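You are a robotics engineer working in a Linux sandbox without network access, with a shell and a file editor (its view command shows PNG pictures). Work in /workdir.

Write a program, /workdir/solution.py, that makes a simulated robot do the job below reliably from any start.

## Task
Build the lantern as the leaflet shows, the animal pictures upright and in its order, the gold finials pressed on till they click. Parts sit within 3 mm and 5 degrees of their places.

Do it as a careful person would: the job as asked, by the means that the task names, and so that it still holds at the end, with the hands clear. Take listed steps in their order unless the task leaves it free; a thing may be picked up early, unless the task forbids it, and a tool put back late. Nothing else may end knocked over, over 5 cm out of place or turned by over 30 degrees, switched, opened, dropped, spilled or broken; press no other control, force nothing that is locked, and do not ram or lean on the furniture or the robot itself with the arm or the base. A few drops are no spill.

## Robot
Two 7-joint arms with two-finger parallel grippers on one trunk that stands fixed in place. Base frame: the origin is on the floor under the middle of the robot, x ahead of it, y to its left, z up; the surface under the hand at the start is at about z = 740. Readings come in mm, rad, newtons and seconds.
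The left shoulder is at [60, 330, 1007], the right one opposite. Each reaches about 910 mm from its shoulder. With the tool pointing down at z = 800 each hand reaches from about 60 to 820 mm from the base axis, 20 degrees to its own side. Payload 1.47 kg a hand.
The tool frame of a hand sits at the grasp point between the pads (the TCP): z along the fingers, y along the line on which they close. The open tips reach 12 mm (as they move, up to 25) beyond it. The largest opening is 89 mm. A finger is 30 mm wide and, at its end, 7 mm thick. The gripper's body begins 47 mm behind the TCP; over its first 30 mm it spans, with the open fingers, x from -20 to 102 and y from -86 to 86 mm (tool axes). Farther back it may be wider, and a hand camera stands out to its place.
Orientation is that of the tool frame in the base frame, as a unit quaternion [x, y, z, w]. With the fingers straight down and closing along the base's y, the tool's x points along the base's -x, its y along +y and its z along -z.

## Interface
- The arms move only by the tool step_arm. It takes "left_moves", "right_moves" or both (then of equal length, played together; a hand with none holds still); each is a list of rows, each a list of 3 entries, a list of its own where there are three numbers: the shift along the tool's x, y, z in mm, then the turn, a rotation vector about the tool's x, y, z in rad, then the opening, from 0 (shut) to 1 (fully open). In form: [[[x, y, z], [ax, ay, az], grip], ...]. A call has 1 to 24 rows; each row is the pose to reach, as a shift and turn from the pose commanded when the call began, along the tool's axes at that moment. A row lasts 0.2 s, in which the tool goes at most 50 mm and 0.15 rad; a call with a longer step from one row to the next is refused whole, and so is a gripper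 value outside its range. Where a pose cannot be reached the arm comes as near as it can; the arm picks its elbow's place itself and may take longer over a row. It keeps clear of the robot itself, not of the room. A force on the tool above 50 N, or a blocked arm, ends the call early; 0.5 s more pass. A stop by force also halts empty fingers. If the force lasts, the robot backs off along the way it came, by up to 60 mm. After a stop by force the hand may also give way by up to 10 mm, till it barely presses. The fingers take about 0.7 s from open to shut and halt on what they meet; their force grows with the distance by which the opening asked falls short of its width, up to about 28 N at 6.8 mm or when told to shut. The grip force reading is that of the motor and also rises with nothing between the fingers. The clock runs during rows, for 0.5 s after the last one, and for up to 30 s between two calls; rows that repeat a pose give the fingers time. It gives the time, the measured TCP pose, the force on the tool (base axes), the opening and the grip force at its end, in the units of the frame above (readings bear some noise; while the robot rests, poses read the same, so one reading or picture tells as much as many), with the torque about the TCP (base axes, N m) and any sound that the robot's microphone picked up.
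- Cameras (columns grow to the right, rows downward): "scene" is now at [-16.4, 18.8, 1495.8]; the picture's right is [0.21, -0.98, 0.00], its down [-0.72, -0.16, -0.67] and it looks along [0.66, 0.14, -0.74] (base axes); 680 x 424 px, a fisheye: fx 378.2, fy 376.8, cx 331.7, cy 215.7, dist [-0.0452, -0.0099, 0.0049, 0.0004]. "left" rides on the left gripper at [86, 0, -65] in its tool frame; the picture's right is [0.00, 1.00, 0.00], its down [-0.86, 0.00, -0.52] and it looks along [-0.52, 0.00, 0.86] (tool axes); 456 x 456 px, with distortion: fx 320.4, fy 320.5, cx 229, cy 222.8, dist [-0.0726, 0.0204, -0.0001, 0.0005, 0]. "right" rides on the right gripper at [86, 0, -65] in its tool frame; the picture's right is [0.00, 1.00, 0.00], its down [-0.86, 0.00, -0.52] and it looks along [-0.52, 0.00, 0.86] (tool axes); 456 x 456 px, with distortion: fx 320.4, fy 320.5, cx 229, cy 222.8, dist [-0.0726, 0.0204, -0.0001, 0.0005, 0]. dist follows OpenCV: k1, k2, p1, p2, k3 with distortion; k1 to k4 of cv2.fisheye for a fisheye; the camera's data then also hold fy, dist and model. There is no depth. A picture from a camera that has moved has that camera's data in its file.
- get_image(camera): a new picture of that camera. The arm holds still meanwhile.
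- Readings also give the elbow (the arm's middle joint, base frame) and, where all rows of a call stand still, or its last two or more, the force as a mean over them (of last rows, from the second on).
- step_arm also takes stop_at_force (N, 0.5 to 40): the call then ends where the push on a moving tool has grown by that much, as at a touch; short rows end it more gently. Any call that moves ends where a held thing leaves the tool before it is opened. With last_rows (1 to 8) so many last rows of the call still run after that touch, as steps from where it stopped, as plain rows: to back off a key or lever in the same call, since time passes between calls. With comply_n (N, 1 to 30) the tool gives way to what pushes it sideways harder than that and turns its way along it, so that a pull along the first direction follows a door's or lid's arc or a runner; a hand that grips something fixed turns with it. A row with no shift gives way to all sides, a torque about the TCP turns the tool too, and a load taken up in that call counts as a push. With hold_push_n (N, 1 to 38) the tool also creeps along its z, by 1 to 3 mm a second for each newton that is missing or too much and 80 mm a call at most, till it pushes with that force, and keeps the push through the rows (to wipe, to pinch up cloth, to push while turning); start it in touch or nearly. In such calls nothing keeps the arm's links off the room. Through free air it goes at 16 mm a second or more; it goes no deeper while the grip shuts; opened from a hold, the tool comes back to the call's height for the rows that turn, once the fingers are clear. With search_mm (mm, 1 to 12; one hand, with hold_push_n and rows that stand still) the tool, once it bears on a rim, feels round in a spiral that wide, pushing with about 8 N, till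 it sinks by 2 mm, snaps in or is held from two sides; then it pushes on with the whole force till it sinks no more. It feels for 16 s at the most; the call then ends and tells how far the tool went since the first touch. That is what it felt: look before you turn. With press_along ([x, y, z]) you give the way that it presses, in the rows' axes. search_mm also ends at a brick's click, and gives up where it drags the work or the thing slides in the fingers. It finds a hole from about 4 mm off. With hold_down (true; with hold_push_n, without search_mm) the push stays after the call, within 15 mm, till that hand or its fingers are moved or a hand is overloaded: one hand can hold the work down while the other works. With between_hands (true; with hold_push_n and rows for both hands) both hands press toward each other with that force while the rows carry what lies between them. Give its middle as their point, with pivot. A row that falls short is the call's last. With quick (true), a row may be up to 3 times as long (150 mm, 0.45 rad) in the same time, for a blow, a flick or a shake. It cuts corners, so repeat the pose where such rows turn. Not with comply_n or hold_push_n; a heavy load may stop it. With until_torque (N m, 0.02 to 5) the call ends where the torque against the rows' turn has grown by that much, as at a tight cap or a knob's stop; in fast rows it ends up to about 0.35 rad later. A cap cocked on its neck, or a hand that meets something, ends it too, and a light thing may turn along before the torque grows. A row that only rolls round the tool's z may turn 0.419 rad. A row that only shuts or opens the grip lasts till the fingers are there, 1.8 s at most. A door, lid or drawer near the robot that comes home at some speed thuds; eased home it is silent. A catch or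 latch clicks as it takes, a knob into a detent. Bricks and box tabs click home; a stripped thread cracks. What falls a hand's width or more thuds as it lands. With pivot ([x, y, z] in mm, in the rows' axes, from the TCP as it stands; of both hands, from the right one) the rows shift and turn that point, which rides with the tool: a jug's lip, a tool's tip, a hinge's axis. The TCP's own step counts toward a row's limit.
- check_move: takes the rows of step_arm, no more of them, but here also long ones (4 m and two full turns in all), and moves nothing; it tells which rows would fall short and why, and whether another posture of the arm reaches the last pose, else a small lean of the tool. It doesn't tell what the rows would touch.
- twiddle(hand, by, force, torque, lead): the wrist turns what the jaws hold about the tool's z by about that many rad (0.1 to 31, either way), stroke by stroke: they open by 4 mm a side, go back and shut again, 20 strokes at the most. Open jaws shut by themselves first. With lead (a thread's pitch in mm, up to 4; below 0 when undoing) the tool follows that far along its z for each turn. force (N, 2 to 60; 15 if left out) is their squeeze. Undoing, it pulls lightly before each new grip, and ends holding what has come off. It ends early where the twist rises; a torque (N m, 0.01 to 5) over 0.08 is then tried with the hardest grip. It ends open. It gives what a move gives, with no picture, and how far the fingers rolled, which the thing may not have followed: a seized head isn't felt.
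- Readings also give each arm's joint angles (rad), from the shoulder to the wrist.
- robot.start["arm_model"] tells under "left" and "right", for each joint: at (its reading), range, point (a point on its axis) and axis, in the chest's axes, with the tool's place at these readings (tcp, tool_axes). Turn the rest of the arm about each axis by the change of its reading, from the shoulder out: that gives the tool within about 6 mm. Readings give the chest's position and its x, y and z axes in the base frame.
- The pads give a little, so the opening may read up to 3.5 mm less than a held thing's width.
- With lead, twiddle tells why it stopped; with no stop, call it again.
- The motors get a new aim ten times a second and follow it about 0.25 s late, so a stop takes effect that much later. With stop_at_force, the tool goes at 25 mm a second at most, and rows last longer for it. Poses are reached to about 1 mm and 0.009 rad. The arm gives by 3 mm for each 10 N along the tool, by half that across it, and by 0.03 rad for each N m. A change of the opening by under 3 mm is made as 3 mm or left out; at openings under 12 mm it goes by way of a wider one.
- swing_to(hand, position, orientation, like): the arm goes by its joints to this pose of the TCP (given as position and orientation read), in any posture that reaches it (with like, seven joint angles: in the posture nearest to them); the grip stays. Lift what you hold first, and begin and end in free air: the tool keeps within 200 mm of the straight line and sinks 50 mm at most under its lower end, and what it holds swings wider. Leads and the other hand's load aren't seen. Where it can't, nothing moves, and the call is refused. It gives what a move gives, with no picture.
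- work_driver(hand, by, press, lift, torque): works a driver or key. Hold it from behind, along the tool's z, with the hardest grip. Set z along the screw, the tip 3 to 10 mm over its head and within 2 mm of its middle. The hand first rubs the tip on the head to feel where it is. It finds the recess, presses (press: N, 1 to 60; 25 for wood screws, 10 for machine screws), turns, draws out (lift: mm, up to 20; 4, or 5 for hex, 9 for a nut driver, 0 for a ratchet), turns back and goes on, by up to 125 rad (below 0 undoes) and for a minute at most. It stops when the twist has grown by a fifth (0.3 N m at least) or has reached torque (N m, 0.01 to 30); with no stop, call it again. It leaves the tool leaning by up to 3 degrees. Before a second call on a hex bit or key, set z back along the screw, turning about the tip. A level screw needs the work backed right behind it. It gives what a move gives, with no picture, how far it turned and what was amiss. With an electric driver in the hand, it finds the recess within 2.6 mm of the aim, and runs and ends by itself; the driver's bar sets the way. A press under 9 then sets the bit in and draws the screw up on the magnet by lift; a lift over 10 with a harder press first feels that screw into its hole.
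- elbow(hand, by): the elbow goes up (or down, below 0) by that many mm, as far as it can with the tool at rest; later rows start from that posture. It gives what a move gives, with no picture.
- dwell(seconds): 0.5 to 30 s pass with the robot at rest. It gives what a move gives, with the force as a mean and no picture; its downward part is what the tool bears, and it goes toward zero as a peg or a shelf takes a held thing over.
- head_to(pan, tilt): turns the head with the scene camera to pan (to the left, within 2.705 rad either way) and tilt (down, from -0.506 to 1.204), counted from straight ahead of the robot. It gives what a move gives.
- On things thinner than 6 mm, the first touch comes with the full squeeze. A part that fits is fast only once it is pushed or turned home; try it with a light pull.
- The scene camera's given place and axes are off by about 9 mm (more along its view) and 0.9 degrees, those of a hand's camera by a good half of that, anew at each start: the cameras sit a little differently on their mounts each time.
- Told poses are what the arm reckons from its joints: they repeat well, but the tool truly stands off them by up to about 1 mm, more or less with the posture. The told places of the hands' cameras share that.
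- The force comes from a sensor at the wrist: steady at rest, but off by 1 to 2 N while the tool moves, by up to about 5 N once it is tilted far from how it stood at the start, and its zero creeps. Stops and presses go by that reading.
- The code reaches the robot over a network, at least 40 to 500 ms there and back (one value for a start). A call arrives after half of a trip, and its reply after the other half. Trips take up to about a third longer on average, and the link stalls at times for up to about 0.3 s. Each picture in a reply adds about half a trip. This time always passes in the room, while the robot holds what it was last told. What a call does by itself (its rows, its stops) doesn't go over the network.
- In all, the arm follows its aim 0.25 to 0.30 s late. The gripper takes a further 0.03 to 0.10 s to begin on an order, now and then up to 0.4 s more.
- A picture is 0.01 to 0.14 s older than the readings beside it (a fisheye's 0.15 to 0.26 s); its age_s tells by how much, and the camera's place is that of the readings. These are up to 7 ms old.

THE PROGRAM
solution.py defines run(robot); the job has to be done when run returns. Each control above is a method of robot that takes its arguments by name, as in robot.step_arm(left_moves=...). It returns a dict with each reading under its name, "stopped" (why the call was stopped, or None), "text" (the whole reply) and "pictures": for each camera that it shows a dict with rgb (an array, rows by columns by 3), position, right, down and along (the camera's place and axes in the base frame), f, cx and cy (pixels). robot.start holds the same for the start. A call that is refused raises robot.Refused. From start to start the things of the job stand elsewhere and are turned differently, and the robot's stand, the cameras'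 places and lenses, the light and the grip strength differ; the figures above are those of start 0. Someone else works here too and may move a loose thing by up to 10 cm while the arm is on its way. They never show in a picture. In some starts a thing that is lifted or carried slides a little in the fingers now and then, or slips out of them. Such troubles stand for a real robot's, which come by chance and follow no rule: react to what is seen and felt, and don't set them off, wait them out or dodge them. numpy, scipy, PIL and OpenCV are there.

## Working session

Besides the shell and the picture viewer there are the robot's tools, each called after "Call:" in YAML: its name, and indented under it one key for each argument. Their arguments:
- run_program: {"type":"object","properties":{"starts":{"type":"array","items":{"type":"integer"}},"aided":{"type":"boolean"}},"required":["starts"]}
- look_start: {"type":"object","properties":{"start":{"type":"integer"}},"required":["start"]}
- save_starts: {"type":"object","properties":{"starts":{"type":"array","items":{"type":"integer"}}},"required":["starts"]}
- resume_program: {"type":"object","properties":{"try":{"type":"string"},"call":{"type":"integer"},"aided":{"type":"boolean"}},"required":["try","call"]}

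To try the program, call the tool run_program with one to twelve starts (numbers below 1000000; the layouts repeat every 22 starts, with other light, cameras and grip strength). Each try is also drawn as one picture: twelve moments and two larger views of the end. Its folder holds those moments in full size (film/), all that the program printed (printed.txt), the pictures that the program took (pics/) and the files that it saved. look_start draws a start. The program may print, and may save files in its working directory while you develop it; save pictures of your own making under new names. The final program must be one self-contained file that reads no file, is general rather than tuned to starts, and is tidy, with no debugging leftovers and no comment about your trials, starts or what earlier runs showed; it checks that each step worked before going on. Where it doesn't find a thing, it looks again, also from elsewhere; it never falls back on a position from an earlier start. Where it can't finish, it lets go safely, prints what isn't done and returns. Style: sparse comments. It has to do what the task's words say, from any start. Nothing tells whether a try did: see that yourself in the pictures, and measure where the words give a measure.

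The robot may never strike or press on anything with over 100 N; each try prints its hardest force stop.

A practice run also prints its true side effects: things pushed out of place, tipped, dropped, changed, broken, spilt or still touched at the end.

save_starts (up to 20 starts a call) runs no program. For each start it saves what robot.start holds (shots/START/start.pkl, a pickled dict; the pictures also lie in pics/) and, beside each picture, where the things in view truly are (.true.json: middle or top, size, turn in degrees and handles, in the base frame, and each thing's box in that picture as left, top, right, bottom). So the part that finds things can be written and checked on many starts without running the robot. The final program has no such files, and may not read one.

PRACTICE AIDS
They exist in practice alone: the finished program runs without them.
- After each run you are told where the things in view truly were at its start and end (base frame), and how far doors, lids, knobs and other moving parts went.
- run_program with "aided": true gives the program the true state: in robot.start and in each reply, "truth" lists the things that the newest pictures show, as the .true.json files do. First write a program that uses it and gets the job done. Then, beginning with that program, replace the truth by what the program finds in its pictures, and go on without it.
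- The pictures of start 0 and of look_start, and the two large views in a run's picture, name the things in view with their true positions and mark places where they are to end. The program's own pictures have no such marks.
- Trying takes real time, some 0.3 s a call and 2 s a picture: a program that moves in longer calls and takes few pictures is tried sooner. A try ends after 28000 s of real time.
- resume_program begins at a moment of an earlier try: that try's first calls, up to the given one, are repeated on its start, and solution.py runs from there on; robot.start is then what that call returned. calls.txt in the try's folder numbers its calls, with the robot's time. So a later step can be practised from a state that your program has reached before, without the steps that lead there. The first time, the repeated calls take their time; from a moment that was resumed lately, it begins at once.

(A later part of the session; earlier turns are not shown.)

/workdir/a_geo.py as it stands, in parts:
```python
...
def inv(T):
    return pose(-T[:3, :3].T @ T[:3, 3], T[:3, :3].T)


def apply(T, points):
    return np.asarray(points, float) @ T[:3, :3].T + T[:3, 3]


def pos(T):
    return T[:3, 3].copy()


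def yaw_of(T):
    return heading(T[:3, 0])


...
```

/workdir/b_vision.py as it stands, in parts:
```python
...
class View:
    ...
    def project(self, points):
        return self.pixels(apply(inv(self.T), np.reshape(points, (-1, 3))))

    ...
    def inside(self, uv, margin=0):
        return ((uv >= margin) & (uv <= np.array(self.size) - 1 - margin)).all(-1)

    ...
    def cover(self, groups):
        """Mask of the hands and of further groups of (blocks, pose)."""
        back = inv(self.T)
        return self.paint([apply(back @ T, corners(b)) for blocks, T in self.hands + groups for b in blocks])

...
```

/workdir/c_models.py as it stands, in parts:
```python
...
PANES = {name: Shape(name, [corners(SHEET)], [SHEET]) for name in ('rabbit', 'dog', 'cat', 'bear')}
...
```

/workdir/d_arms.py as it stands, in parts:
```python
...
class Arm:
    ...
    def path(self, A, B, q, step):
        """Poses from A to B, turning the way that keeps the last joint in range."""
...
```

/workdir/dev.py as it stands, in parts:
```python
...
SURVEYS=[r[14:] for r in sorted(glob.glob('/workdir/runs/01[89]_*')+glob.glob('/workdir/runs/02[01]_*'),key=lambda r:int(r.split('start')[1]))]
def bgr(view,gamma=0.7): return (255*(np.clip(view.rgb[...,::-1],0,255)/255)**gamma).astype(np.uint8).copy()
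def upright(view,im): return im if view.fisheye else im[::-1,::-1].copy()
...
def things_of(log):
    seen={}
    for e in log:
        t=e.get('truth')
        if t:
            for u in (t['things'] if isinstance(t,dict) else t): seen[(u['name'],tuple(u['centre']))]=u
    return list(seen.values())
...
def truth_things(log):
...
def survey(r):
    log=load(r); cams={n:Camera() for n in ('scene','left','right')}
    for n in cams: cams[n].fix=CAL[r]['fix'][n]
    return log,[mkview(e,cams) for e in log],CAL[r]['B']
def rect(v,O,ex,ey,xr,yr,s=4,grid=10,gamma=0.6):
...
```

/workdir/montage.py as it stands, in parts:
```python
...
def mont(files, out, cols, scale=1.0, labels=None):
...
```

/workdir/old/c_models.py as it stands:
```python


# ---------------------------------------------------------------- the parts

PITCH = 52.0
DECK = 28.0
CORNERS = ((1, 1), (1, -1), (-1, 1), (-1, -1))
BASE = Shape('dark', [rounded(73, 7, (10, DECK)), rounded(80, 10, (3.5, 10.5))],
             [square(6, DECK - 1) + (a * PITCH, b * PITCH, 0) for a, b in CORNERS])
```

```bash
cd /workdir && cat c_models.py d_arms.py dev.py
```

```text
# ---------------------------------------------------------------- the parts

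def above(x):
    return np.maximum(x, 0)


def toward(rg, gb, hue, start=0.0, width=0.1):
    """How far tones lie from `start` of the way to a hue, less what lies off to its side."""
    size = norm(hue)
    along, aside = (rg * hue[0] + gb * hue[1]) / size, np.abs(rg * hue[1] - gb * hue[0]) / size
    return ((along - 2.5 * above(aside - width)) / size - start) / (1 - start)


# Each takes red over green, green over blue and lightness, as logarithms less those of the table.
COLOURS = {
    'dark': lambda rg, gb, light: (1 - np.exp(light)) / 0.55,
    'hole': lambda rg, gb, light: -light,
    'stain': lambda rg, gb, light: above(toward(rg, gb, (-0.02, -0.33), 0.1, 0.2) - above(-gb - 0.5) / 0.2),
    'paper': lambda rg, gb, light: above(toward(rg, gb, (-0.18, -0.3), 0.1)),
    'wax': lambda rg, gb, light: above(-rg / 0.15 - above(-rg - 0.25) / 0.07 - above(-gb - 0.3) / 0.15
                                       - above(-light - 0.45) / 0.3),
    'red': lambda rg, gb, light: above(rg - 0.4 * above(gb) - 0.08) / 0.55,
    'gold': lambda rg, gb, light: above(toward(rg, gb, (0.08, 0.7), 0.1, 0.15)),
    'green': lambda rg, gb, light: above(toward(rg, gb, (-0.62, -0.1), 0.15, 0.2)),
    'rabbit': lambda rg, gb, light: above(toward(rg, gb, (-0.01, 0.38), 0.1, 0.06)),
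    'cat': lambda rg, gb, light: above(toward(rg, gb, (0.28, 0.45), 0.1, 0.08)),
    'dog': lambda rg, gb, light: above(toward(rg, gb, (-0.38, -0.78), 0.45)),
    'bear': lambda rg, gb, light: above(toward(rg, gb, (0.14, -0.62), 0.4)),
}

PITCH = 52.0
DECK = 28.0
CORNERS = ((1, 1), (1, -1), (-1, 1), (-1, -1))
BASE = Shape('dark', [rounded(73.2, 7.3, (10, 27.2)), rounded(79.9, 10.4, (3.3, 10.1))],
             [block(73, 73, (0, DECK)), block(80, 80, (0, 11))],
             [square(6, 26.4) + (a * PITCH, b * PITCH, 0) for a, b in CORNERS])
CANDLE = Shape('wax', [lathe([(19, 0), (19, 48)])], [block(18, 18, (0, 48)), block(5, 5, (48, 75))])
POST = Shape('red', [corners(block(9, 9, (17, 136))), corners(block(5.6, 5.6, (0, 17))),
                     lathe([(4, 136), (4, 155), (2, 158)], 16)],
             [block(9, 9, (17, 136)), block(5.6, 5.6, (0, 17)), block(4, 4, (136, 158))])
SHEET = block(47, 1.5, (0, 96))
PANES = {name: Shape(name, [corners(SHEET)], [SHEET]) for name in ('rabbit', 'dog', 'cat', 'bear')}
BARS = [block(42, 6, (0, 22)), block(47, 1.5, (0, 22))]
RAIL = Shape('red', [corners(b) for b in BARS], BARS)
FRAME = Shape('stain', [rounded(66, 7, (0, 10))],
              [block(66, (s * 36, s * 66), (0, 10)) for s in (1, -1)] +
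              [block((s * 36, s * 66), 36, (0, 10)) for s in (1, -1)],
              [lathe([(5.5, 9)], 16) + (a * PITCH, b * PITCH, 0) for a, b in CORNERS])
FINIAL = Shape('gold', [lathe([(9, 0), (9, 17.5), (7.5, 19.5), (5, 22.5), (1.5, 25)])], [block(9, 9, (0, 25))])
ROOF = Shape('green', [np.vstack([square(42, 9), square(42, 12), square(27, 19)]),
                       np.vstack([square(27, 19), square(17, 29)]), np.vstack([square(17, 29), square(11, 38)])],
             [block(35, 35, (0, 9)), block(42, 42, (9, 16)), block(30, 30, (16, 23)), block(20, 20, (23, 33)),
              block(13, 13, (33, 38)), block(10, 10, (38, 61))])

MOUNT = pose((86, 0, -65), rot(rad(-31.15) * EY) @ rot(rad(90) * EZ))


def reach_of_tips(gap):
    return 25 - 0.003 * max(gap - 24, 0) ** 2


def finger_blocks(gap):
    tip, half = reach_of_tips(gap), gap / 2
    outer = 50 - 0.11 * gap
    links = ((15, 0, 7, 0, 12), (15, 0, 12, 12, 40), (13, 3, 23, 38, 54), (11, 6, 36, 47, 66), (11, 6, outer, 57, 82))
    return [block(x, (s * (half + a), s * (half + b)), (tip - c, tip - d)) for s in (1, -1) for x, a, b, c, d in links]


def finger_plate(half, end, radius, faces):
    t = np.linspace(0, np.pi / 2, 5)
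    arc = np.c_[half - radius + radius * np.cos(t), end - radius + radius * np.sin(t)]
    ring = np.vstack([arc, arc * (-1, 1), [(half, end - 30), (-half, end - 30)]])
    return np.vstack([np.c_[ring[:, 0], np.full(len(ring), y), ring[:, 1]] for y in faces])


PLATES = [finger_plate(14.5, 10.85, 3.3, (44.7, 46.6)), finger_plate(15.6, 12.0, 3.9, (46.6, 51.6))]
OPEN_TIPS = Shape('dark', PLATES + [p * (1, -1, 1) for p in PLATES], [])
KNUCKLES = [block(30, 90, (-40, -12)), block(30, (53.5, 90), (-40, 0)), block(30, (-53.5, -90), (-40, 0))]
BODY = [block(27, 52, (-90, -46)), block(38, 52, (-190, -90)), block((-60, -32), 16, (-120, -82)),
        block((68, 104), 15, (-100, -60)), block((30, 80), 9, (-135, -88))]


# ---------------------------------------------------------------- arms

class Chain:
    """Forward and inverse kinematics of one arm."""

    def __init__(self, model, chest):
        self.at = np.array(model['at'])
        self.low, self.high = np.array(model['range']).T
        self.points = np.array(model['point']) + chest
        self.axes = np.array([unit(a) for a in model['axis']])
        self.tool = pose(np.array(model['tcp']) + chest, rot(rotvec(np.array(model['tool_axes']).T)))
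        self.shoulder = self.points[0]
        self.hand = np.sign(self.axes[0][2])

    def forward(self, q):
        R, t = np.eye(3), np.zeros(3)
        points, axes = np.empty((7, 3)), np.empty((7, 3))
        for i in range(7):
            points[i], axes[i] = R @ self.points[i] + t, R @ self.axes[i]
            R = R @ rot(self.axes[i] * (q[i] - self.at[i]))
            t = points[i] - R @ self.points[i]
        return pose(t, R) @ self.tool, points, axes

    def solve(self, T, q, steps=25):
        """Joint angles for T with the elbow up, the last joint unbounded; None if out of reach."""
        q = np.array(q, float)
        for i in range(steps):
            now, points, axes = self.forward(q)
            e = np.r_[(pos(T) - pos(now)) / 300, cv2.Rodrigues(T[:3, :3] @ now[:3, :3].T)[0].ravel()]
            if norm(e) < 1e-3 and i > 1:
                return q
            J = np.vstack([np.cross(axes, pos(now) - points).T / 300, axes.T])
            back = J.T @ np.linalg.inv(J @ J.T + 1e-4 * np.eye(6))
            relax = np.zeros(7)
            relax[2] = -0.5 * q[2] * (i < 8)
            dq = back @ (e - J @ relax) + relax
            q += dq * min(1.0, 0.6 / (np.abs(dq).max() + 1e-9))
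            q[:6] = np.clip(q[:6], self.low[:6] + 0.03, self.high[:6] - 0.03)
            q[3] = max(q[3], 0.62)
        return None

    def posture(self, T):
        """The usual posture for T, or None."""
        out = pos(T) - 250 * T[:3, 2] - self.shoulder
        if norm(out) > 730:
            return None
        q = vec(self.hand * heading(out), 0.3, 0, 1.6, 0, 1.25, 0)
        now = self.forward(q)[0]
        q[6] = -self.hand * wrap(heading(rot(-align(-EZ, T[:3, 2])) @ T[:3, 0]) - yaw_of(now))
        q = self.solve(T, q)
        if q is not None:
            q[6] = wrap(q[6])
        return q


class Arm:
    def __init__(self, bot, name):
        start = bot.robot.start
        self.bot, self.name = bot, name
        self.chain = Chain(start['arm_model'][name], np.array(start['chest position']))
        self.read(start)
        self.aim = self.at
        self.opening = min(FULL_GAP, self.gap)

    def read(self, reply):
        self.at = pose(reply[self.name + '_position'],
                       Rotation.from_quat(reply[self.name + '_orientation']).as_matrix())
        self.q = np.array(reply[self.name + '_joint angles'])
        self.gap = reply[self.name + '_finger_gap']
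        self.force = np.array(reply[self.name + '_force'])
        self.moment = np.array(reply[self.name + '_moment'])

    def send(self, poses, **options):
        """One step_arm call through absolute poses."""
        steps = [inv(self.aim) @ T for T in poses]
        grip = float(np.clip(self.opening / FULL_GAP, 0, 1))
        rows = [[pos(S).tolist(), rotvec(S[:3, :3]).tolist(), grip] for S in steps]
        reply = self.bot.call('step_arm', **{self.name + '_moves': rows}, **options)
        free = not options and not reply['stopped'] and norm(self.force) < 2
        self.aim = self.at if free or reply['stopped'] or apart(self.at, poses[-1])[0] > 12 else poses[-1]
        return reply

    def path(self, A, B, q, step):
        """Poses from A to B, turning the way that keeps the last joint in range."""
        best = None
        for laps in (0, 1, -1):
            probe = [A] + between(A, B, 8, laps)
            n = max(1, int(np.ceil(max(norm(pos(B) - pos(A)) / step,
                                       8 * max(apart(a, b)[1] for a, b in zip(probe, probe[1:])) / 0.135))))
            poses = between(A, B, n, laps)
            track, worst = q, 0.0
            for T in poses[2::3] + poses[-1:]:
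                found = self.chain.solve(T, track)
                track = track if found is None else found
                worst = max(worst, abs(track[6]))
            if best is None or worst < best[0] - 0.3:
                best = worst, poses, track
            if worst < np.pi:
                break
        return best[1], best[2]

    def move(self, *goals, step=45.0, opening=None):
        """Go through the goals in straight lines."""
        if opening is not None:
            self.opening = opening
        poses, here, q = [], self.aim, self.q
        for goal in goals:
            part, q = self.path(here, goal, q, step)
            poses += part
            here = goal
        while poses:
            batch, poses = poses[:24], poses[24:]
            reply = self.send(batch)
            miss = apart(self.at, batch[-1])
            if reply['stopped'] or miss[0] > 4 or miss[1] > 0.04:
                raise Trouble('%s arm did not get there: %s' % (
                    self.name, reply['stopped'] or '%.0f mm short' % miss[0]))

    def swing(self, T, q=None):
        q = self.chain.posture(T) if q is None else q
        reply = self.bot.call('swing_to', hand=self.name, position=pos(T).tolist(), like=q.tolist(),
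                              orientation=Rotation.from_matrix(T[:3, :3]).as_quat().tolist())
        self.aim = T
        return reply

    def grip(self, opening):
        self.opening = opening
        self.send([self.aim])
        return self.gap


class Bot:
    def __init__(self, robot):
        self.robot = robot
        self.left, self.right = Arm(self, 'left'), Arm(self, 'right')
        self.arms = self.left, self.right

    def call(self, name, **arguments):
        reply = getattr(self.robot, name)(**arguments)
        if 'left_position' in reply:
            for arm in self.arms:
                arm.read(reply)
        return reply
import pickle,glob,sys,os,json
import numpy as np
from montage import mont
for f in ('a_geo.py','b_vision.py','c_models.py','d_arms.py','e_world.py','f_plan.py'):
    if os.path.exists('/workdir/'+f): exec(compile(open('/workdir/'+f).read().replace('found = np.vstack(found)','self.found = found = np.vstack(found)'),f,'exec'))
np.set_printoptions(precision=2,suppress=True,linewidth=170)
def load(run): return pickle.load(open('/workdir/runs/%s/log.pkl'%run,'rb'))
SURVEYS=[r[14:] for r in sorted(glob.glob('/workdir/runs/01[89]_*')+glob.glob('/workdir/runs/02[01]_*'),key=lambda r:int(r.split('start')[1]))]
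def bgr(view,gamma=0.7): return (255*(np.clip(view.rgb[...,::-1],0,255)/255)**gamma).astype(np.uint8).copy()
def upright(view,im): return im if view.fisheye else im[::-1,::-1].copy()
def draw(sights,Ts,zoom=3,pad=20,crop=True,reach=3):
    view=sights[0].view; im=cv2.resize(bgr(view),None,fx=zoom,fy=zoom,interpolation=cv2.INTER_CUBIC); alluv=[np.zeros((0,2))]
    for s,T in zip(sights,Ts):
        M=inv(view.T)@T; s.measure(M,reach)
        if not len(s.points): continue
        uv=view.pixels(apply(M,s.points)); r=s.errors(M); alluv.append(uv)
        for p,d,w in zip(uv,r,s.weight):
            c=(0,255,0) if abs(d)<0.6 and w>0.1 else (0,255,255) if abs(d)<1.2 and w>0.1 else (255,0,255) if w>0.1 else (255,128,0)
            cv2.circle(im,tuple(np.rint((p+0.5)*zoom-0.5).astype(int)),0 if zoom<3 else 1,c,-1)
    uv=np.vstack(alluv)
    if crop and len(uv):
        a=np.maximum((uv.min(0)-pad)*zoom,0).astype(int); b=((uv.max(0)+pad)*zoom).astype(int)
        im=im[a[1]:b[1],a[0]:b[0]]
    return upright(view,im)
def mkview(e,cams):
    p=e['pic']
    if e['hand']=='scene':
        told=pose(p['position'],rot(rotvec(np.column_stack([p['right'],p['down'],p['along']]))))
    else: told=e['at']@MOUNT
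    hands=[]
    for n,T,g in (('left',e['L'],e['gaps'][0]),('right',e['R'],e['gaps'][1])):
        hands.append((finger_blocks(g)+([] if n==e['hand'] else BODY),T))
    return View(p,told,cams[e['hand']],hands)
def things_of(log):
    seen={}
    for e in log:
        t=e.get('truth')
        if t:
            for u in (t['things'] if isinstance(t,dict) else t): seen[(u['name'],tuple(u['centre']))]=u
    return list(seen.values())
def repoint(s,shape):
    a,b=shape.points[s.found[:,:2].T.astype(int)]; s.points=a+(b-a)*s.found[:,2:3]
CAL=pickle.load(open('/workdir/cal2.pkl','rb'))
def truth_things(log):
    out=[]
    for t in things_of(log):
        n=t['name']; c=np.array(t['centre']); y=rad(t['yaw'])
        sh=PANES[n.split()[0]] if 'pane' in n and 'stand' not in n else {'electric candle':CANDLE,'fret rail':RAIL,'gold finial':FINIAL,'grooved post':POST,'lantern roof':ROOF,'top frame':FRAME}.get(n)
        if sh is None: continue
        T=level(c,y)
        if sh is FINIAL: T=T@turn(-np.pi/2*EY)
        out.append((n.split()[0] if 'pane' in n else n.split()[1],sh,T@shift(z=-t['size'][2]/2)))
    return out
def survey(r):
    log=load(r); cams={n:Camera() for n in ('scene','left','right')}
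    for n in cams: cams[n].fix=CAL[r]['fix'][n]
    return log,[mkview(e,cams) for e in log],CAL[r]['B']
def rect(v,O,ex,ey,xr,yr,s=4,grid=10,gamma=0.6):
    xs=np.arange(xr[0],xr[1],1/s); ys=np.arange(yr[0],yr[1],1/s)
    X,Y=np.meshgrid(xs,ys); P=O+X[...,None]*ex+Y[...,None]*ey
    uv=v.project(P.reshape(-1,3)).reshape(X.shape+(2,)).astype(np.float32)
    im=cv2.remap(bgr(v,gamma),uv[...,0],uv[...,1],cv2.INTER_CUBIC); g=im.copy()
    for a in range(int(np.ceil(xr[0]/grid))*grid,int(xr[1]),grid):
        c=int(round((a-xr[0])*s)); cv2.line(g,(c,0),(c,9999),(255,128,0) if a else (0,255,0),1); cv2.putText(im,str(a),(c+1,im.shape[0]-4),0,0.36,(0,0,255),1)
    for a in range(int(np.ceil(yr[0]/grid))*grid,int(yr[1]),grid):
        c=int(round((a-yr[0])*s)); cv2.line(g,(0,c),(9999,c),(255,128,0) if a else (0,255,0),1); cv2.putText(im,str(a),(1,c-2),0,0.36,(0,0,255),1)
    return cv2.addWeighted(im,0.75,g,0.25,0)
def wire(v,groups,im=None,zoom=1,col=(0,255,0)):
    im=cv2.resize(bgr(v),None,fx=zoom,fy=zoom,interpolation=cv2.INTER_CUBIC) if im is None else im
    for blocks,T in groups:
        for b in blocks:
            C=apply(inv(v.T)@T,corners(b))
            for i in range(8):
                for k in (1,2,4):
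                    if not i&k:
                        P=C[i]+(C[i|k]-C[i])*np.linspace(0,1,12)[:,None]; P=P[(P[:,2]>5)&(np.hypot(P[:,0],P[:,1])<(1.2 if not v.fisheye else 3)*P[:,2])]
                        if len(P)>1: cv2.polylines(im,[np.rint((v.pixels(P)+0.5)*zoom-0.5).astype(np.int32)],False,col,1)
    return im
```

```bash
cd /workdir && grep -n "def correlate" -A80 old/b_vision.py; cat x_util.py t_fix.py e8.py montage.py
```

```text
282:def correlate(image, seen, solids, holes, span):
283-    """The shift of an outline, up to span pixels, with most of the image inside and least around it."""
284-    corners = np.vstack(solids)
285-    ring = int(np.clip(np.ptp(corners, axis=0).min() / 4, 3, 8))
286-    low = np.floor(corners.min(0)).astype(int) - ring - 1
287-    size = np.ceil(corners.max(0)).astype(int) + ring + 2 - low
288-    inner = np.zeros(size[::-1], np.uint8)
289-    for value, group in ((1, solids), (0, holes)):
290-        for uv in group:
291-            cv2.fillConvexPoly(inner, cv2.convexHull(np.rint((uv - low) * 8).astype(np.int32)), value, shift=3)
292-    outer = cv2.dilate(inner, np.ones((2 * ring + 1,) * 2, np.uint8)) - inner
293-    move = np.array([[1, 0, span[0] - low[0]], [0, 1, span[1] - low[1]]], float)
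294-    window = [cv2.warpAffine(i, move, tuple(int(n) for n in size + 2 * span)) for i in (image, seen)]
295-    means = []
296-    for mask, least in ((inner, 0.75), (outer, 0.1)):
297-        mask = mask.astype(np.float32) / max(int(mask.sum()), 1)
298-        total, share = (cv2.matchTemplate(w, mask, cv2.TM_CCORR) for w in window)
299-        means.append(total / np.maximum(share, least))
300-    _, score, _, at = cv2.minMaxLoc(means[0] - means[1])
301-    return score, np.array(at) - span


import pickle
LOG=[]
class X:
    def __init__(s,robot):
        np.set_printoptions(precision=2,suppress=True,linewidth=150)
        if 'arm_model' not in robot.start:
            st=pickle.load(open('/workdir/shots/0/start.pkl','rb')); robot.start['arm_model']=st['arm_model']
        s.bot=Bot(robot); s.L,s.R=s.bot.arms; s.out=open('log.txt','w')
        orig=s.bot.call
        def call(name,**kw):
            r=orig(name,**kw)
            if name!='get_image':
                A=s.R if ('right_moves' in kw or kw.get('hand')=='right') else s.L
                opts={k:v for k,v in kw.items() if k not in('left_moves','right_moves','hand','position','orientation','like')}
                s.P('  ',s.n,name,A.name,opts,'t',r['time_s'],'p',pos(A.at),'F',A.force,'M',A.moment,'gap',A.gap,r[A.name+'_grasp_force'],r['stopped'] or '',s.extra(r))
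            s.n+=1
            return r
        s.n=1
        s.bot.call=call
    def extra(s,r):
        return ' | '.join(l for l in r['text'].split('\n') if l and not l.startswith(('left_','right_','time_s','chest','head')))[:400]
    def P(s,*a): print(*a,file=s.out,flush=True)
    def shot(s,cam,tag):
        s.bot.call('dwell',seconds=0.5)
        r=s.bot.call('get_image',camera=cam)
        A=s.R if cam=='right' else s.L
        LOG.append(dict(tag=tag,hand=cam,pic=r['pictures'][cam],at=A.at,q=A.q,gap=A.gap,L=s.L.at,R=s.R.at,gaps=(s.L.gap,s.R.gap),truth=r.get('truth')))
        pickle.dump(LOG,open('log.pkl','wb'))
        return r
    def truth(s,r,name):
        t=r['truth']; t=t['things'] if isinstance(t,dict) else t
        return [x for x in t if name in x['name']]
    def eye(s,t,d,yaw,pitch,roll=0,off=0):
        return from_above(t,rad(yaw),rad(pitch),rad(roll))@shift(-86+0.5175*d,off,65-0.8557*d)
    def settle(s,A,T,lead=(0,0,0)):
        cmd=T
        for i in range(2):
            A.send([cmd,cmd,cmd]); A.aim=cmd
            e=apply(T,lead)-apply(A.at,lead); w=rotvec(T[:3,:3]@A.at[:3,:3].T)
            s.P('settle',e,np.degrees(w))
            if norm(e)<0.8: break
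            cmd=shift(*e)@cmd
    def down(s,A,dz,force=6,row=3,d=-EZ):
        n=int(min(24,np.ceil(dz/row))); T=A.aim
        return A.send([shift(*(d*dz*k/n))@T for k in range(1,n+1)]+[shift(*(d*dz))@T]*(n<24),stop_at_force=force)
    def pick(s,A,G,opening,tag,up=70,back=None):
        A.grip(opening)
        pre=raised(G,up) if back is None else G@shift(z=-back)
        hi=raised(pre,max(0,1040-pre[2,3]))
        if A.chain.posture(hi) is None: hi=raised(pre,max(0,980-pre[2,3]))
        A.swing(hi); A.move(pre); s.shot(A.name,tag+' pre')
        A.aim=pre; d=pos(G)-pos(pre); s.down(A,norm(d),6,10,unit(d)); s.settle(A,G)
        A.grip(0); A.aim=G
        A.move(raised(G,40),step=10); A.move(hi); s.shot(A.name,tag+' held')
    def put(s,A,G,opening,tag,up=25,lead=(0,0,0),hi=1060,over=4,force=6):
        pre=raised(G,up); H=raised(pre,max(10,hi-pre[2,3]))
        A.swing(H); A.move(pre); s.settle(A,pre,lead); s.shot(A.name,tag+' above')
        z=A.aim
        r=s.down(A,up+over,force); s.P('>>>',tag,'short by',A.at[2,3]-G[2,3])
        s.shot(A.name,tag+' in')
        A.grip(opening); A.grip(opening); A.move(raised(A.aim,60),step=15); s.shot(A.name,tag+' done'); A.move(H)
from dev import *
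def scene_fix(v,B):
    v.camera.fix=np.eye(4); S=[Sight(v,BASE)]
    f=Fit(S,lambda x:[inv(v.told@nudge(x))@B],[5,5,8,.012,.012,.012],(15,10,7,5,3,2)); v.camera.fix=nudge(f.x); return f
ims=[]
for r in (SURVEYS[1],SURVEYS[14]):
    log,V,B=survey(r); scene_fix(V[0],B)
    O=pos(B)
    ims.append(rect(V[0],O,-EY,-EX,(-750,800),(-550,400),0.62,50))
    ims.append(rect(V[11],O,-EY,-EX,(100,720),(-480,0),1.2,50))
mont(ims,'/tmp/m.png',2,1)
def run(robot):
    x=X(robot); L,R,P=x.L,x.R,x.P
    L.move(raised(L.aim,1100-L.aim[2,3]))
    R.move(raised(R.aim,1100-R.aim[2,3]))
    def sw(A,T):
        try: A.swing(T); return True
        except Exception as e: P('REFUSED',A.name,pos(T),str(e)[:200]); return False
    RP=from_above((300,-350,1100),0); LP=from_above((260,540,1100),rad(45))
    sw(R,RP); sw(L,LP)
    x.bot.call('head_to',pan=0.15,tilt=0.85)
    r=x.shot('scene','scene'); v=View(r['pictures']['scene'])
    f=search(v,BASE,740,[0],lambda p:(p[:,0]>380)&(p[:,0]<750)&(p[:,1]>-100)&(p[:,1]<330))
    P(f[:2]); B=pos(f[0][1])+(0,0,28)
    def top(px,py,yaw): return x.eye((px,py,740),450,yaw,31)
    for p in ((420,600,40),(680,560,20),(720,230,0),(420,200,0)):
        if sw(L,top(*p)): x.shot('left','top')
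    for d,yaw,pitch in ((260,0,31),(250,100,10),(250,-100,10),(330,0,5)):
        if sw(L,x.eye(B,d,yaw,pitch)): x.shot('left','base')
    if sw(L,from_above((B[0]+50,B[1]+40,1090),rad(-25),rad(58))): x.shot('left','leaflet')
    sw(L,top(420,300,0)); sw(L,LP)
    for p in ((430,-220,0),(700,-200,0)):
        if sw(R,top(*p)): x.shot('right','top')
    for d,yaw,pitch,roll in ((280,45,35,0),(270,-45,25,20),(270,120,25,-20)):
        T=x.eye(B,d,yaw,pitch,roll)
        if R.chain.posture(T) is None: P('NOIK',d,yaw); continue
        if sw(R,T): x.shot('right','base')
    sw(R,top(430,-220,0)); sw(R,RP)
    x.bot.call('head_to',pan=0.0,tilt=-0.4); x.bot.call('get_image',camera='left'); x.bot.call('get_image',camera='right'); x.bot.call('get_image',camera='scene')
import sys, cv2, numpy as np
def mont(files, out, cols, scale=1.0, labels=None):
    ims=[cv2.imread(f) if isinstance(f,str) else f for f in files]
    ims=[cv2.resize(i,None,fx=scale,fy=scale,interpolation=cv2.INTER_CUBIC) for i in ims]
    h=max(i.shape[0] for i in ims); w=max(i.shape[1] for i in ims)
    rows=(len(ims)+cols-1)//cols
    M=np.zeros((rows*h,cols*w,3),np.uint8)
    for k,i in enumerate(ims):
        r,c=divmod(k,cols); M[r*h:r*h+i.shape[0],c*w:c*w+i.shape[1]]=i
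        lab=labels[k] if labels else (files[k].split('/')[-1][:-4] if isinstance(files[k],str) else str(k))
        cv2.putText(M,str(lab),(c*w+4,r*h+16),0,0.5,(0,255,255),1)
    cv2.imwrite(out,M)
if __name__=='__main__':
    mont(sys.argv[4:],sys.argv[1],int(sys.argv[2]),float(sys.argv[3]))
```

View /workdir/start0/pics/000_scene.png

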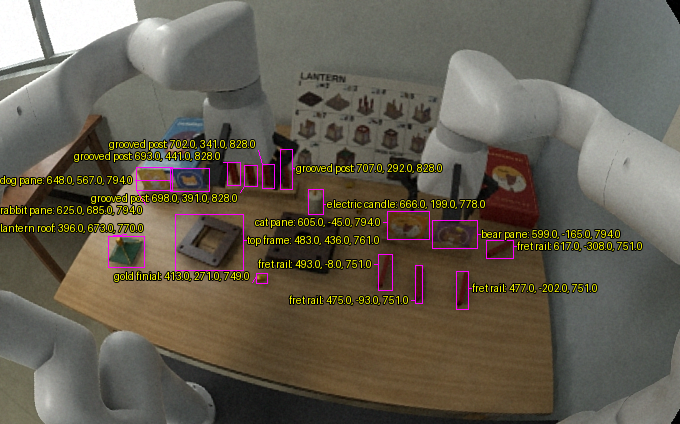

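```bash
cd /workdir && cat > /tmp/a.py <<'E'
import sys; sys.path.insert(0,'/workdir')
from dev import *
log,V,B=survey(SURVEYS[14])
print(SURVEYS[14],pos(B))
for n,s,T in truth_things(log): print(n,pos(T),np.degrees(yaw_of(T)).round())
print([ (t['name'],t['centre'],t['size']) for t in things_of(log) if not any(k in t['name'] for k in ('pane','rail','finial','post','candle','roof','frame'))])
ims=[upright(V[i],bgr(V[i])) for i in (1,2,3,4,10,11,9,5)]
mont(ims,'/tmp/m.png',4,1)
cv2.imwrite('/tmp/s.png',cv2.resize(bgr(V[0]),None,fx=2,fy=2,interpolation=cv2.INTER_CUBIC))
E
python3 /tmp/a.py
```

```text
021_start234 [590.79 149.56 740.25]
candle [ 664.  -337.   740.5] -30.0
post [727. 334. 749.] -69.0
post [745. 287. 749.] -69.0
post [763. 240. 749.] -69.0
post [780. 194. 749.] -69.0
rabbit [693. 614. 746.] -111.0
rail [709.  40. 740.] -79.0
dog [650. 502. 746.] -111.0
rail [ 437. -207.  740.] -116.0
cat [ 713. -100.  746.] -90.0
rail [807.  59. 740.] 101.0
bear [ 713. -220.  746.] -90.0
rail [433. -28. 740.] 95.0
frame [509. 337. 756.] -90.0
roof [398.  512.  739.5] -58.0
finial [ 523.74 -169.38  749.  ] -82.0
finial [631.96 -16.65 749.  ] 81.0
[]
```

View /tmp/m.png

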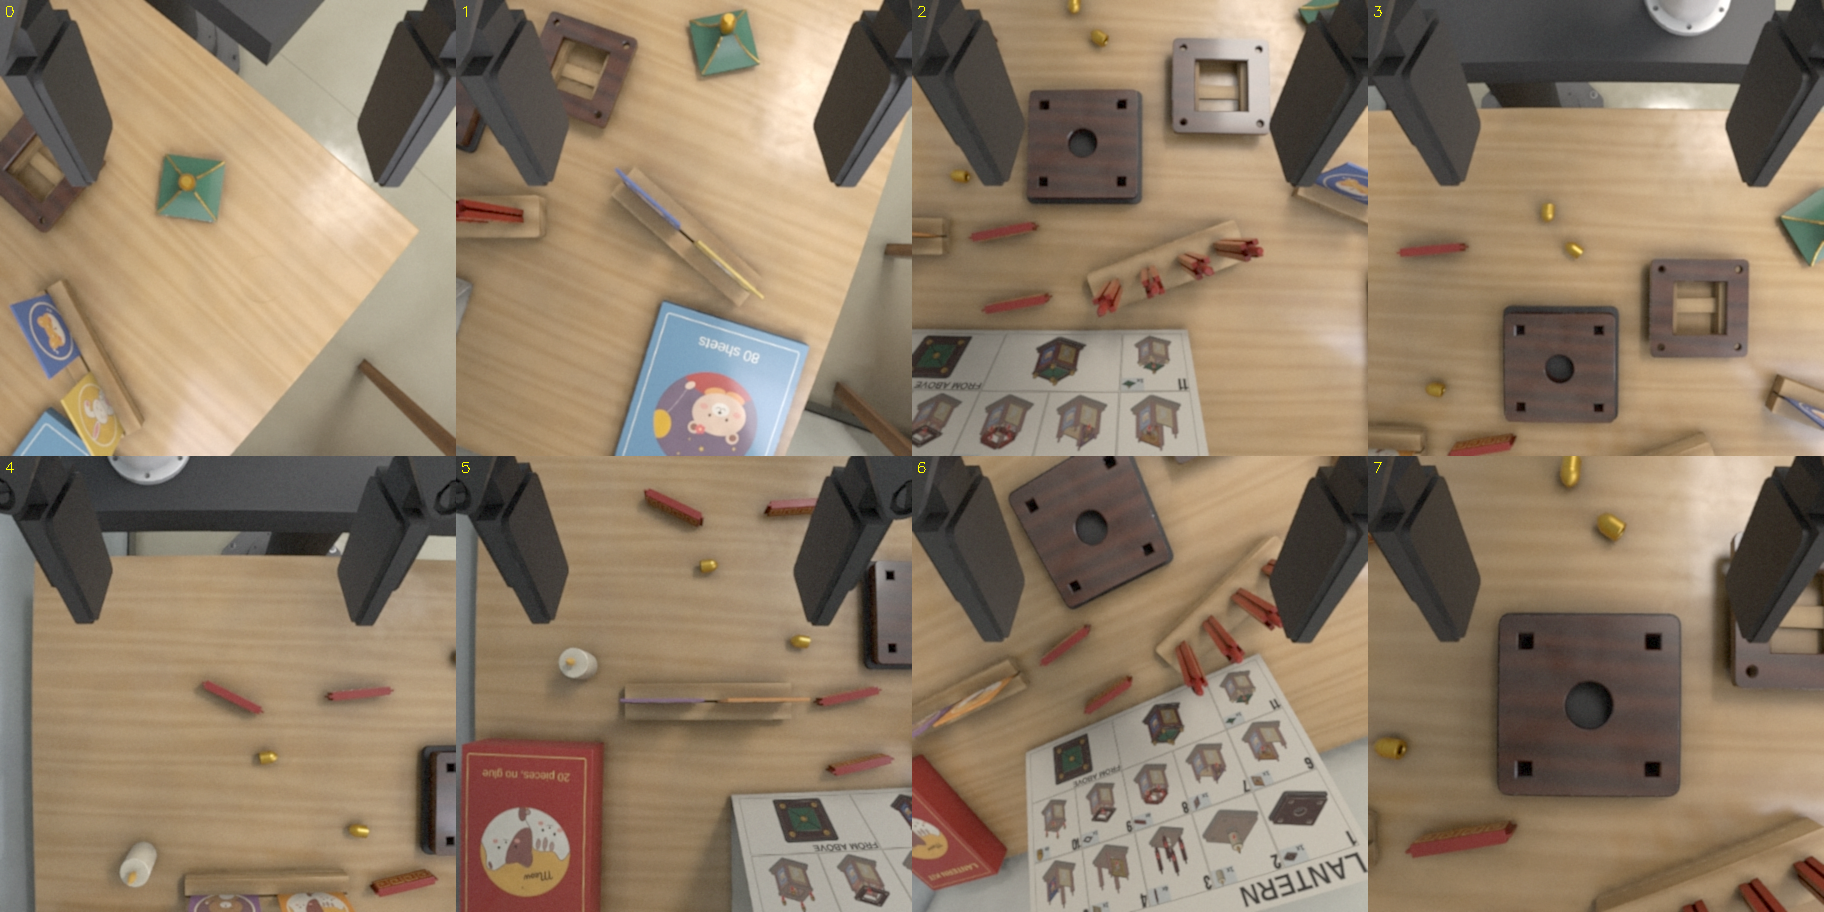

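View /tmp/s.png

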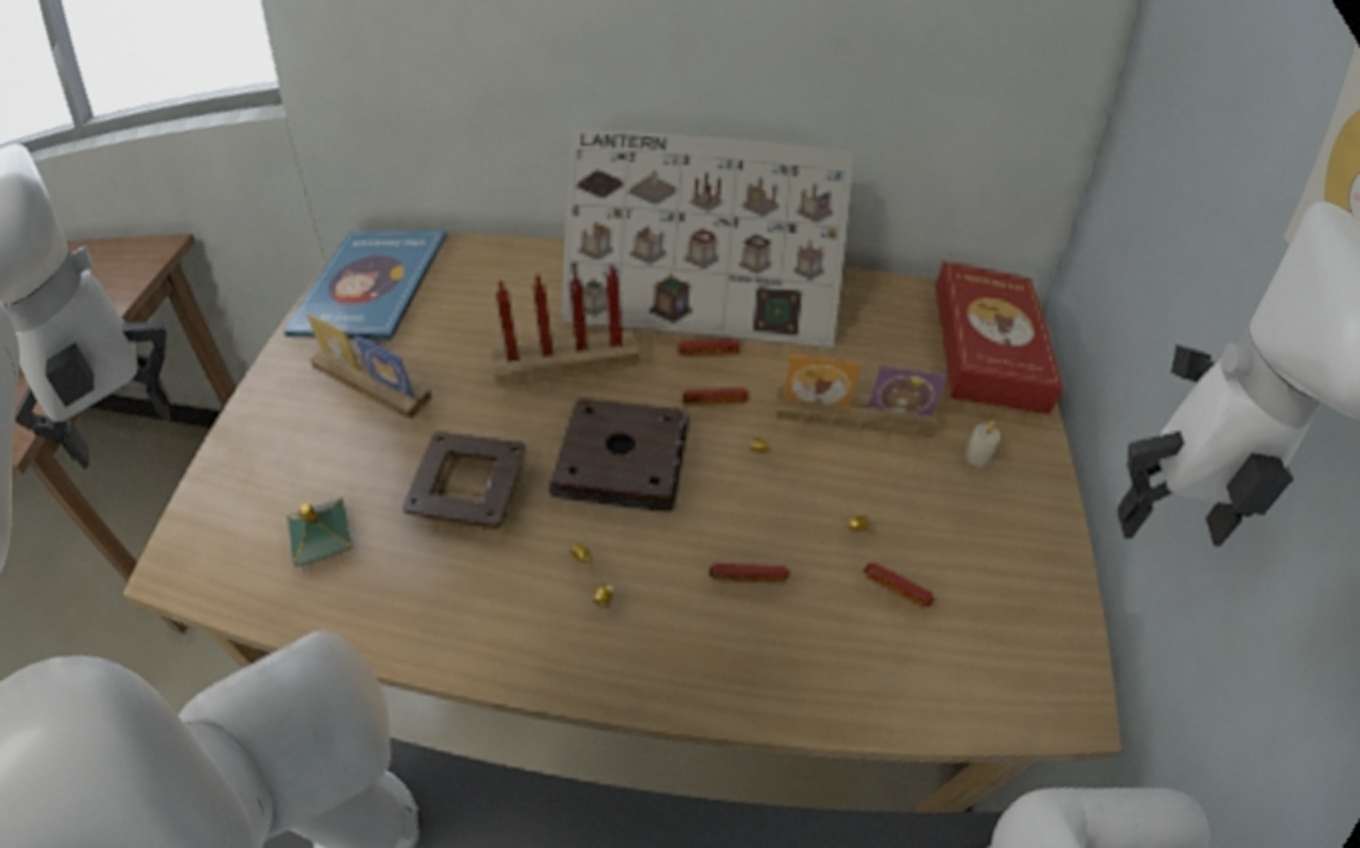

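```bash
cd /workdir && cat > /tmp/a.py <<'E'
import sys; sys.path.insert(0,'/workdir')
from dev import *
ims=[];pn=[]
for r in SURVEYS:
    log,V,B=survey(r)
    im=bgr(V[9]); ims.append(cv2.resize(im[0:260,40:440],None,fx=1.15,fy=1.15,interpolation=cv2.INTER_CUBIC))
    for n,s,T in sorted(truth_things(log),key=lambda t:t[0]):
        if n in PANES:
            best=None
            for v in V:
                C=apply(T,[(-47,0,0),(47,0,0),(47,0,96),(-47,0,96)])
                if apply(inv(v.T),C)[:,2].min()<50: continue
                uv=v.project(C); 
                a=cv2.contourArea(np.float32(uv))*v.inside(uv,-15).all()
                m=v.cover([]); c=np.clip(uv.mean(0).astype(int),0,np.array(v.size)-1)
                if m[c[1],c[0]]: a=0
                if best is None or a>best[0]: best=a,v
            v=best[1]
            pn.append(rect(v,pos(T),T[:3,0],-T[:3,2],(-50,50),(-100,2),0.9,1000))
mont(ims,'/tmp/m.png',4,1); mont(pn,'/tmp/s.png',16,1,labels=['']*200)
E
python3 /tmp/a.py
```

```text
(no output)
```

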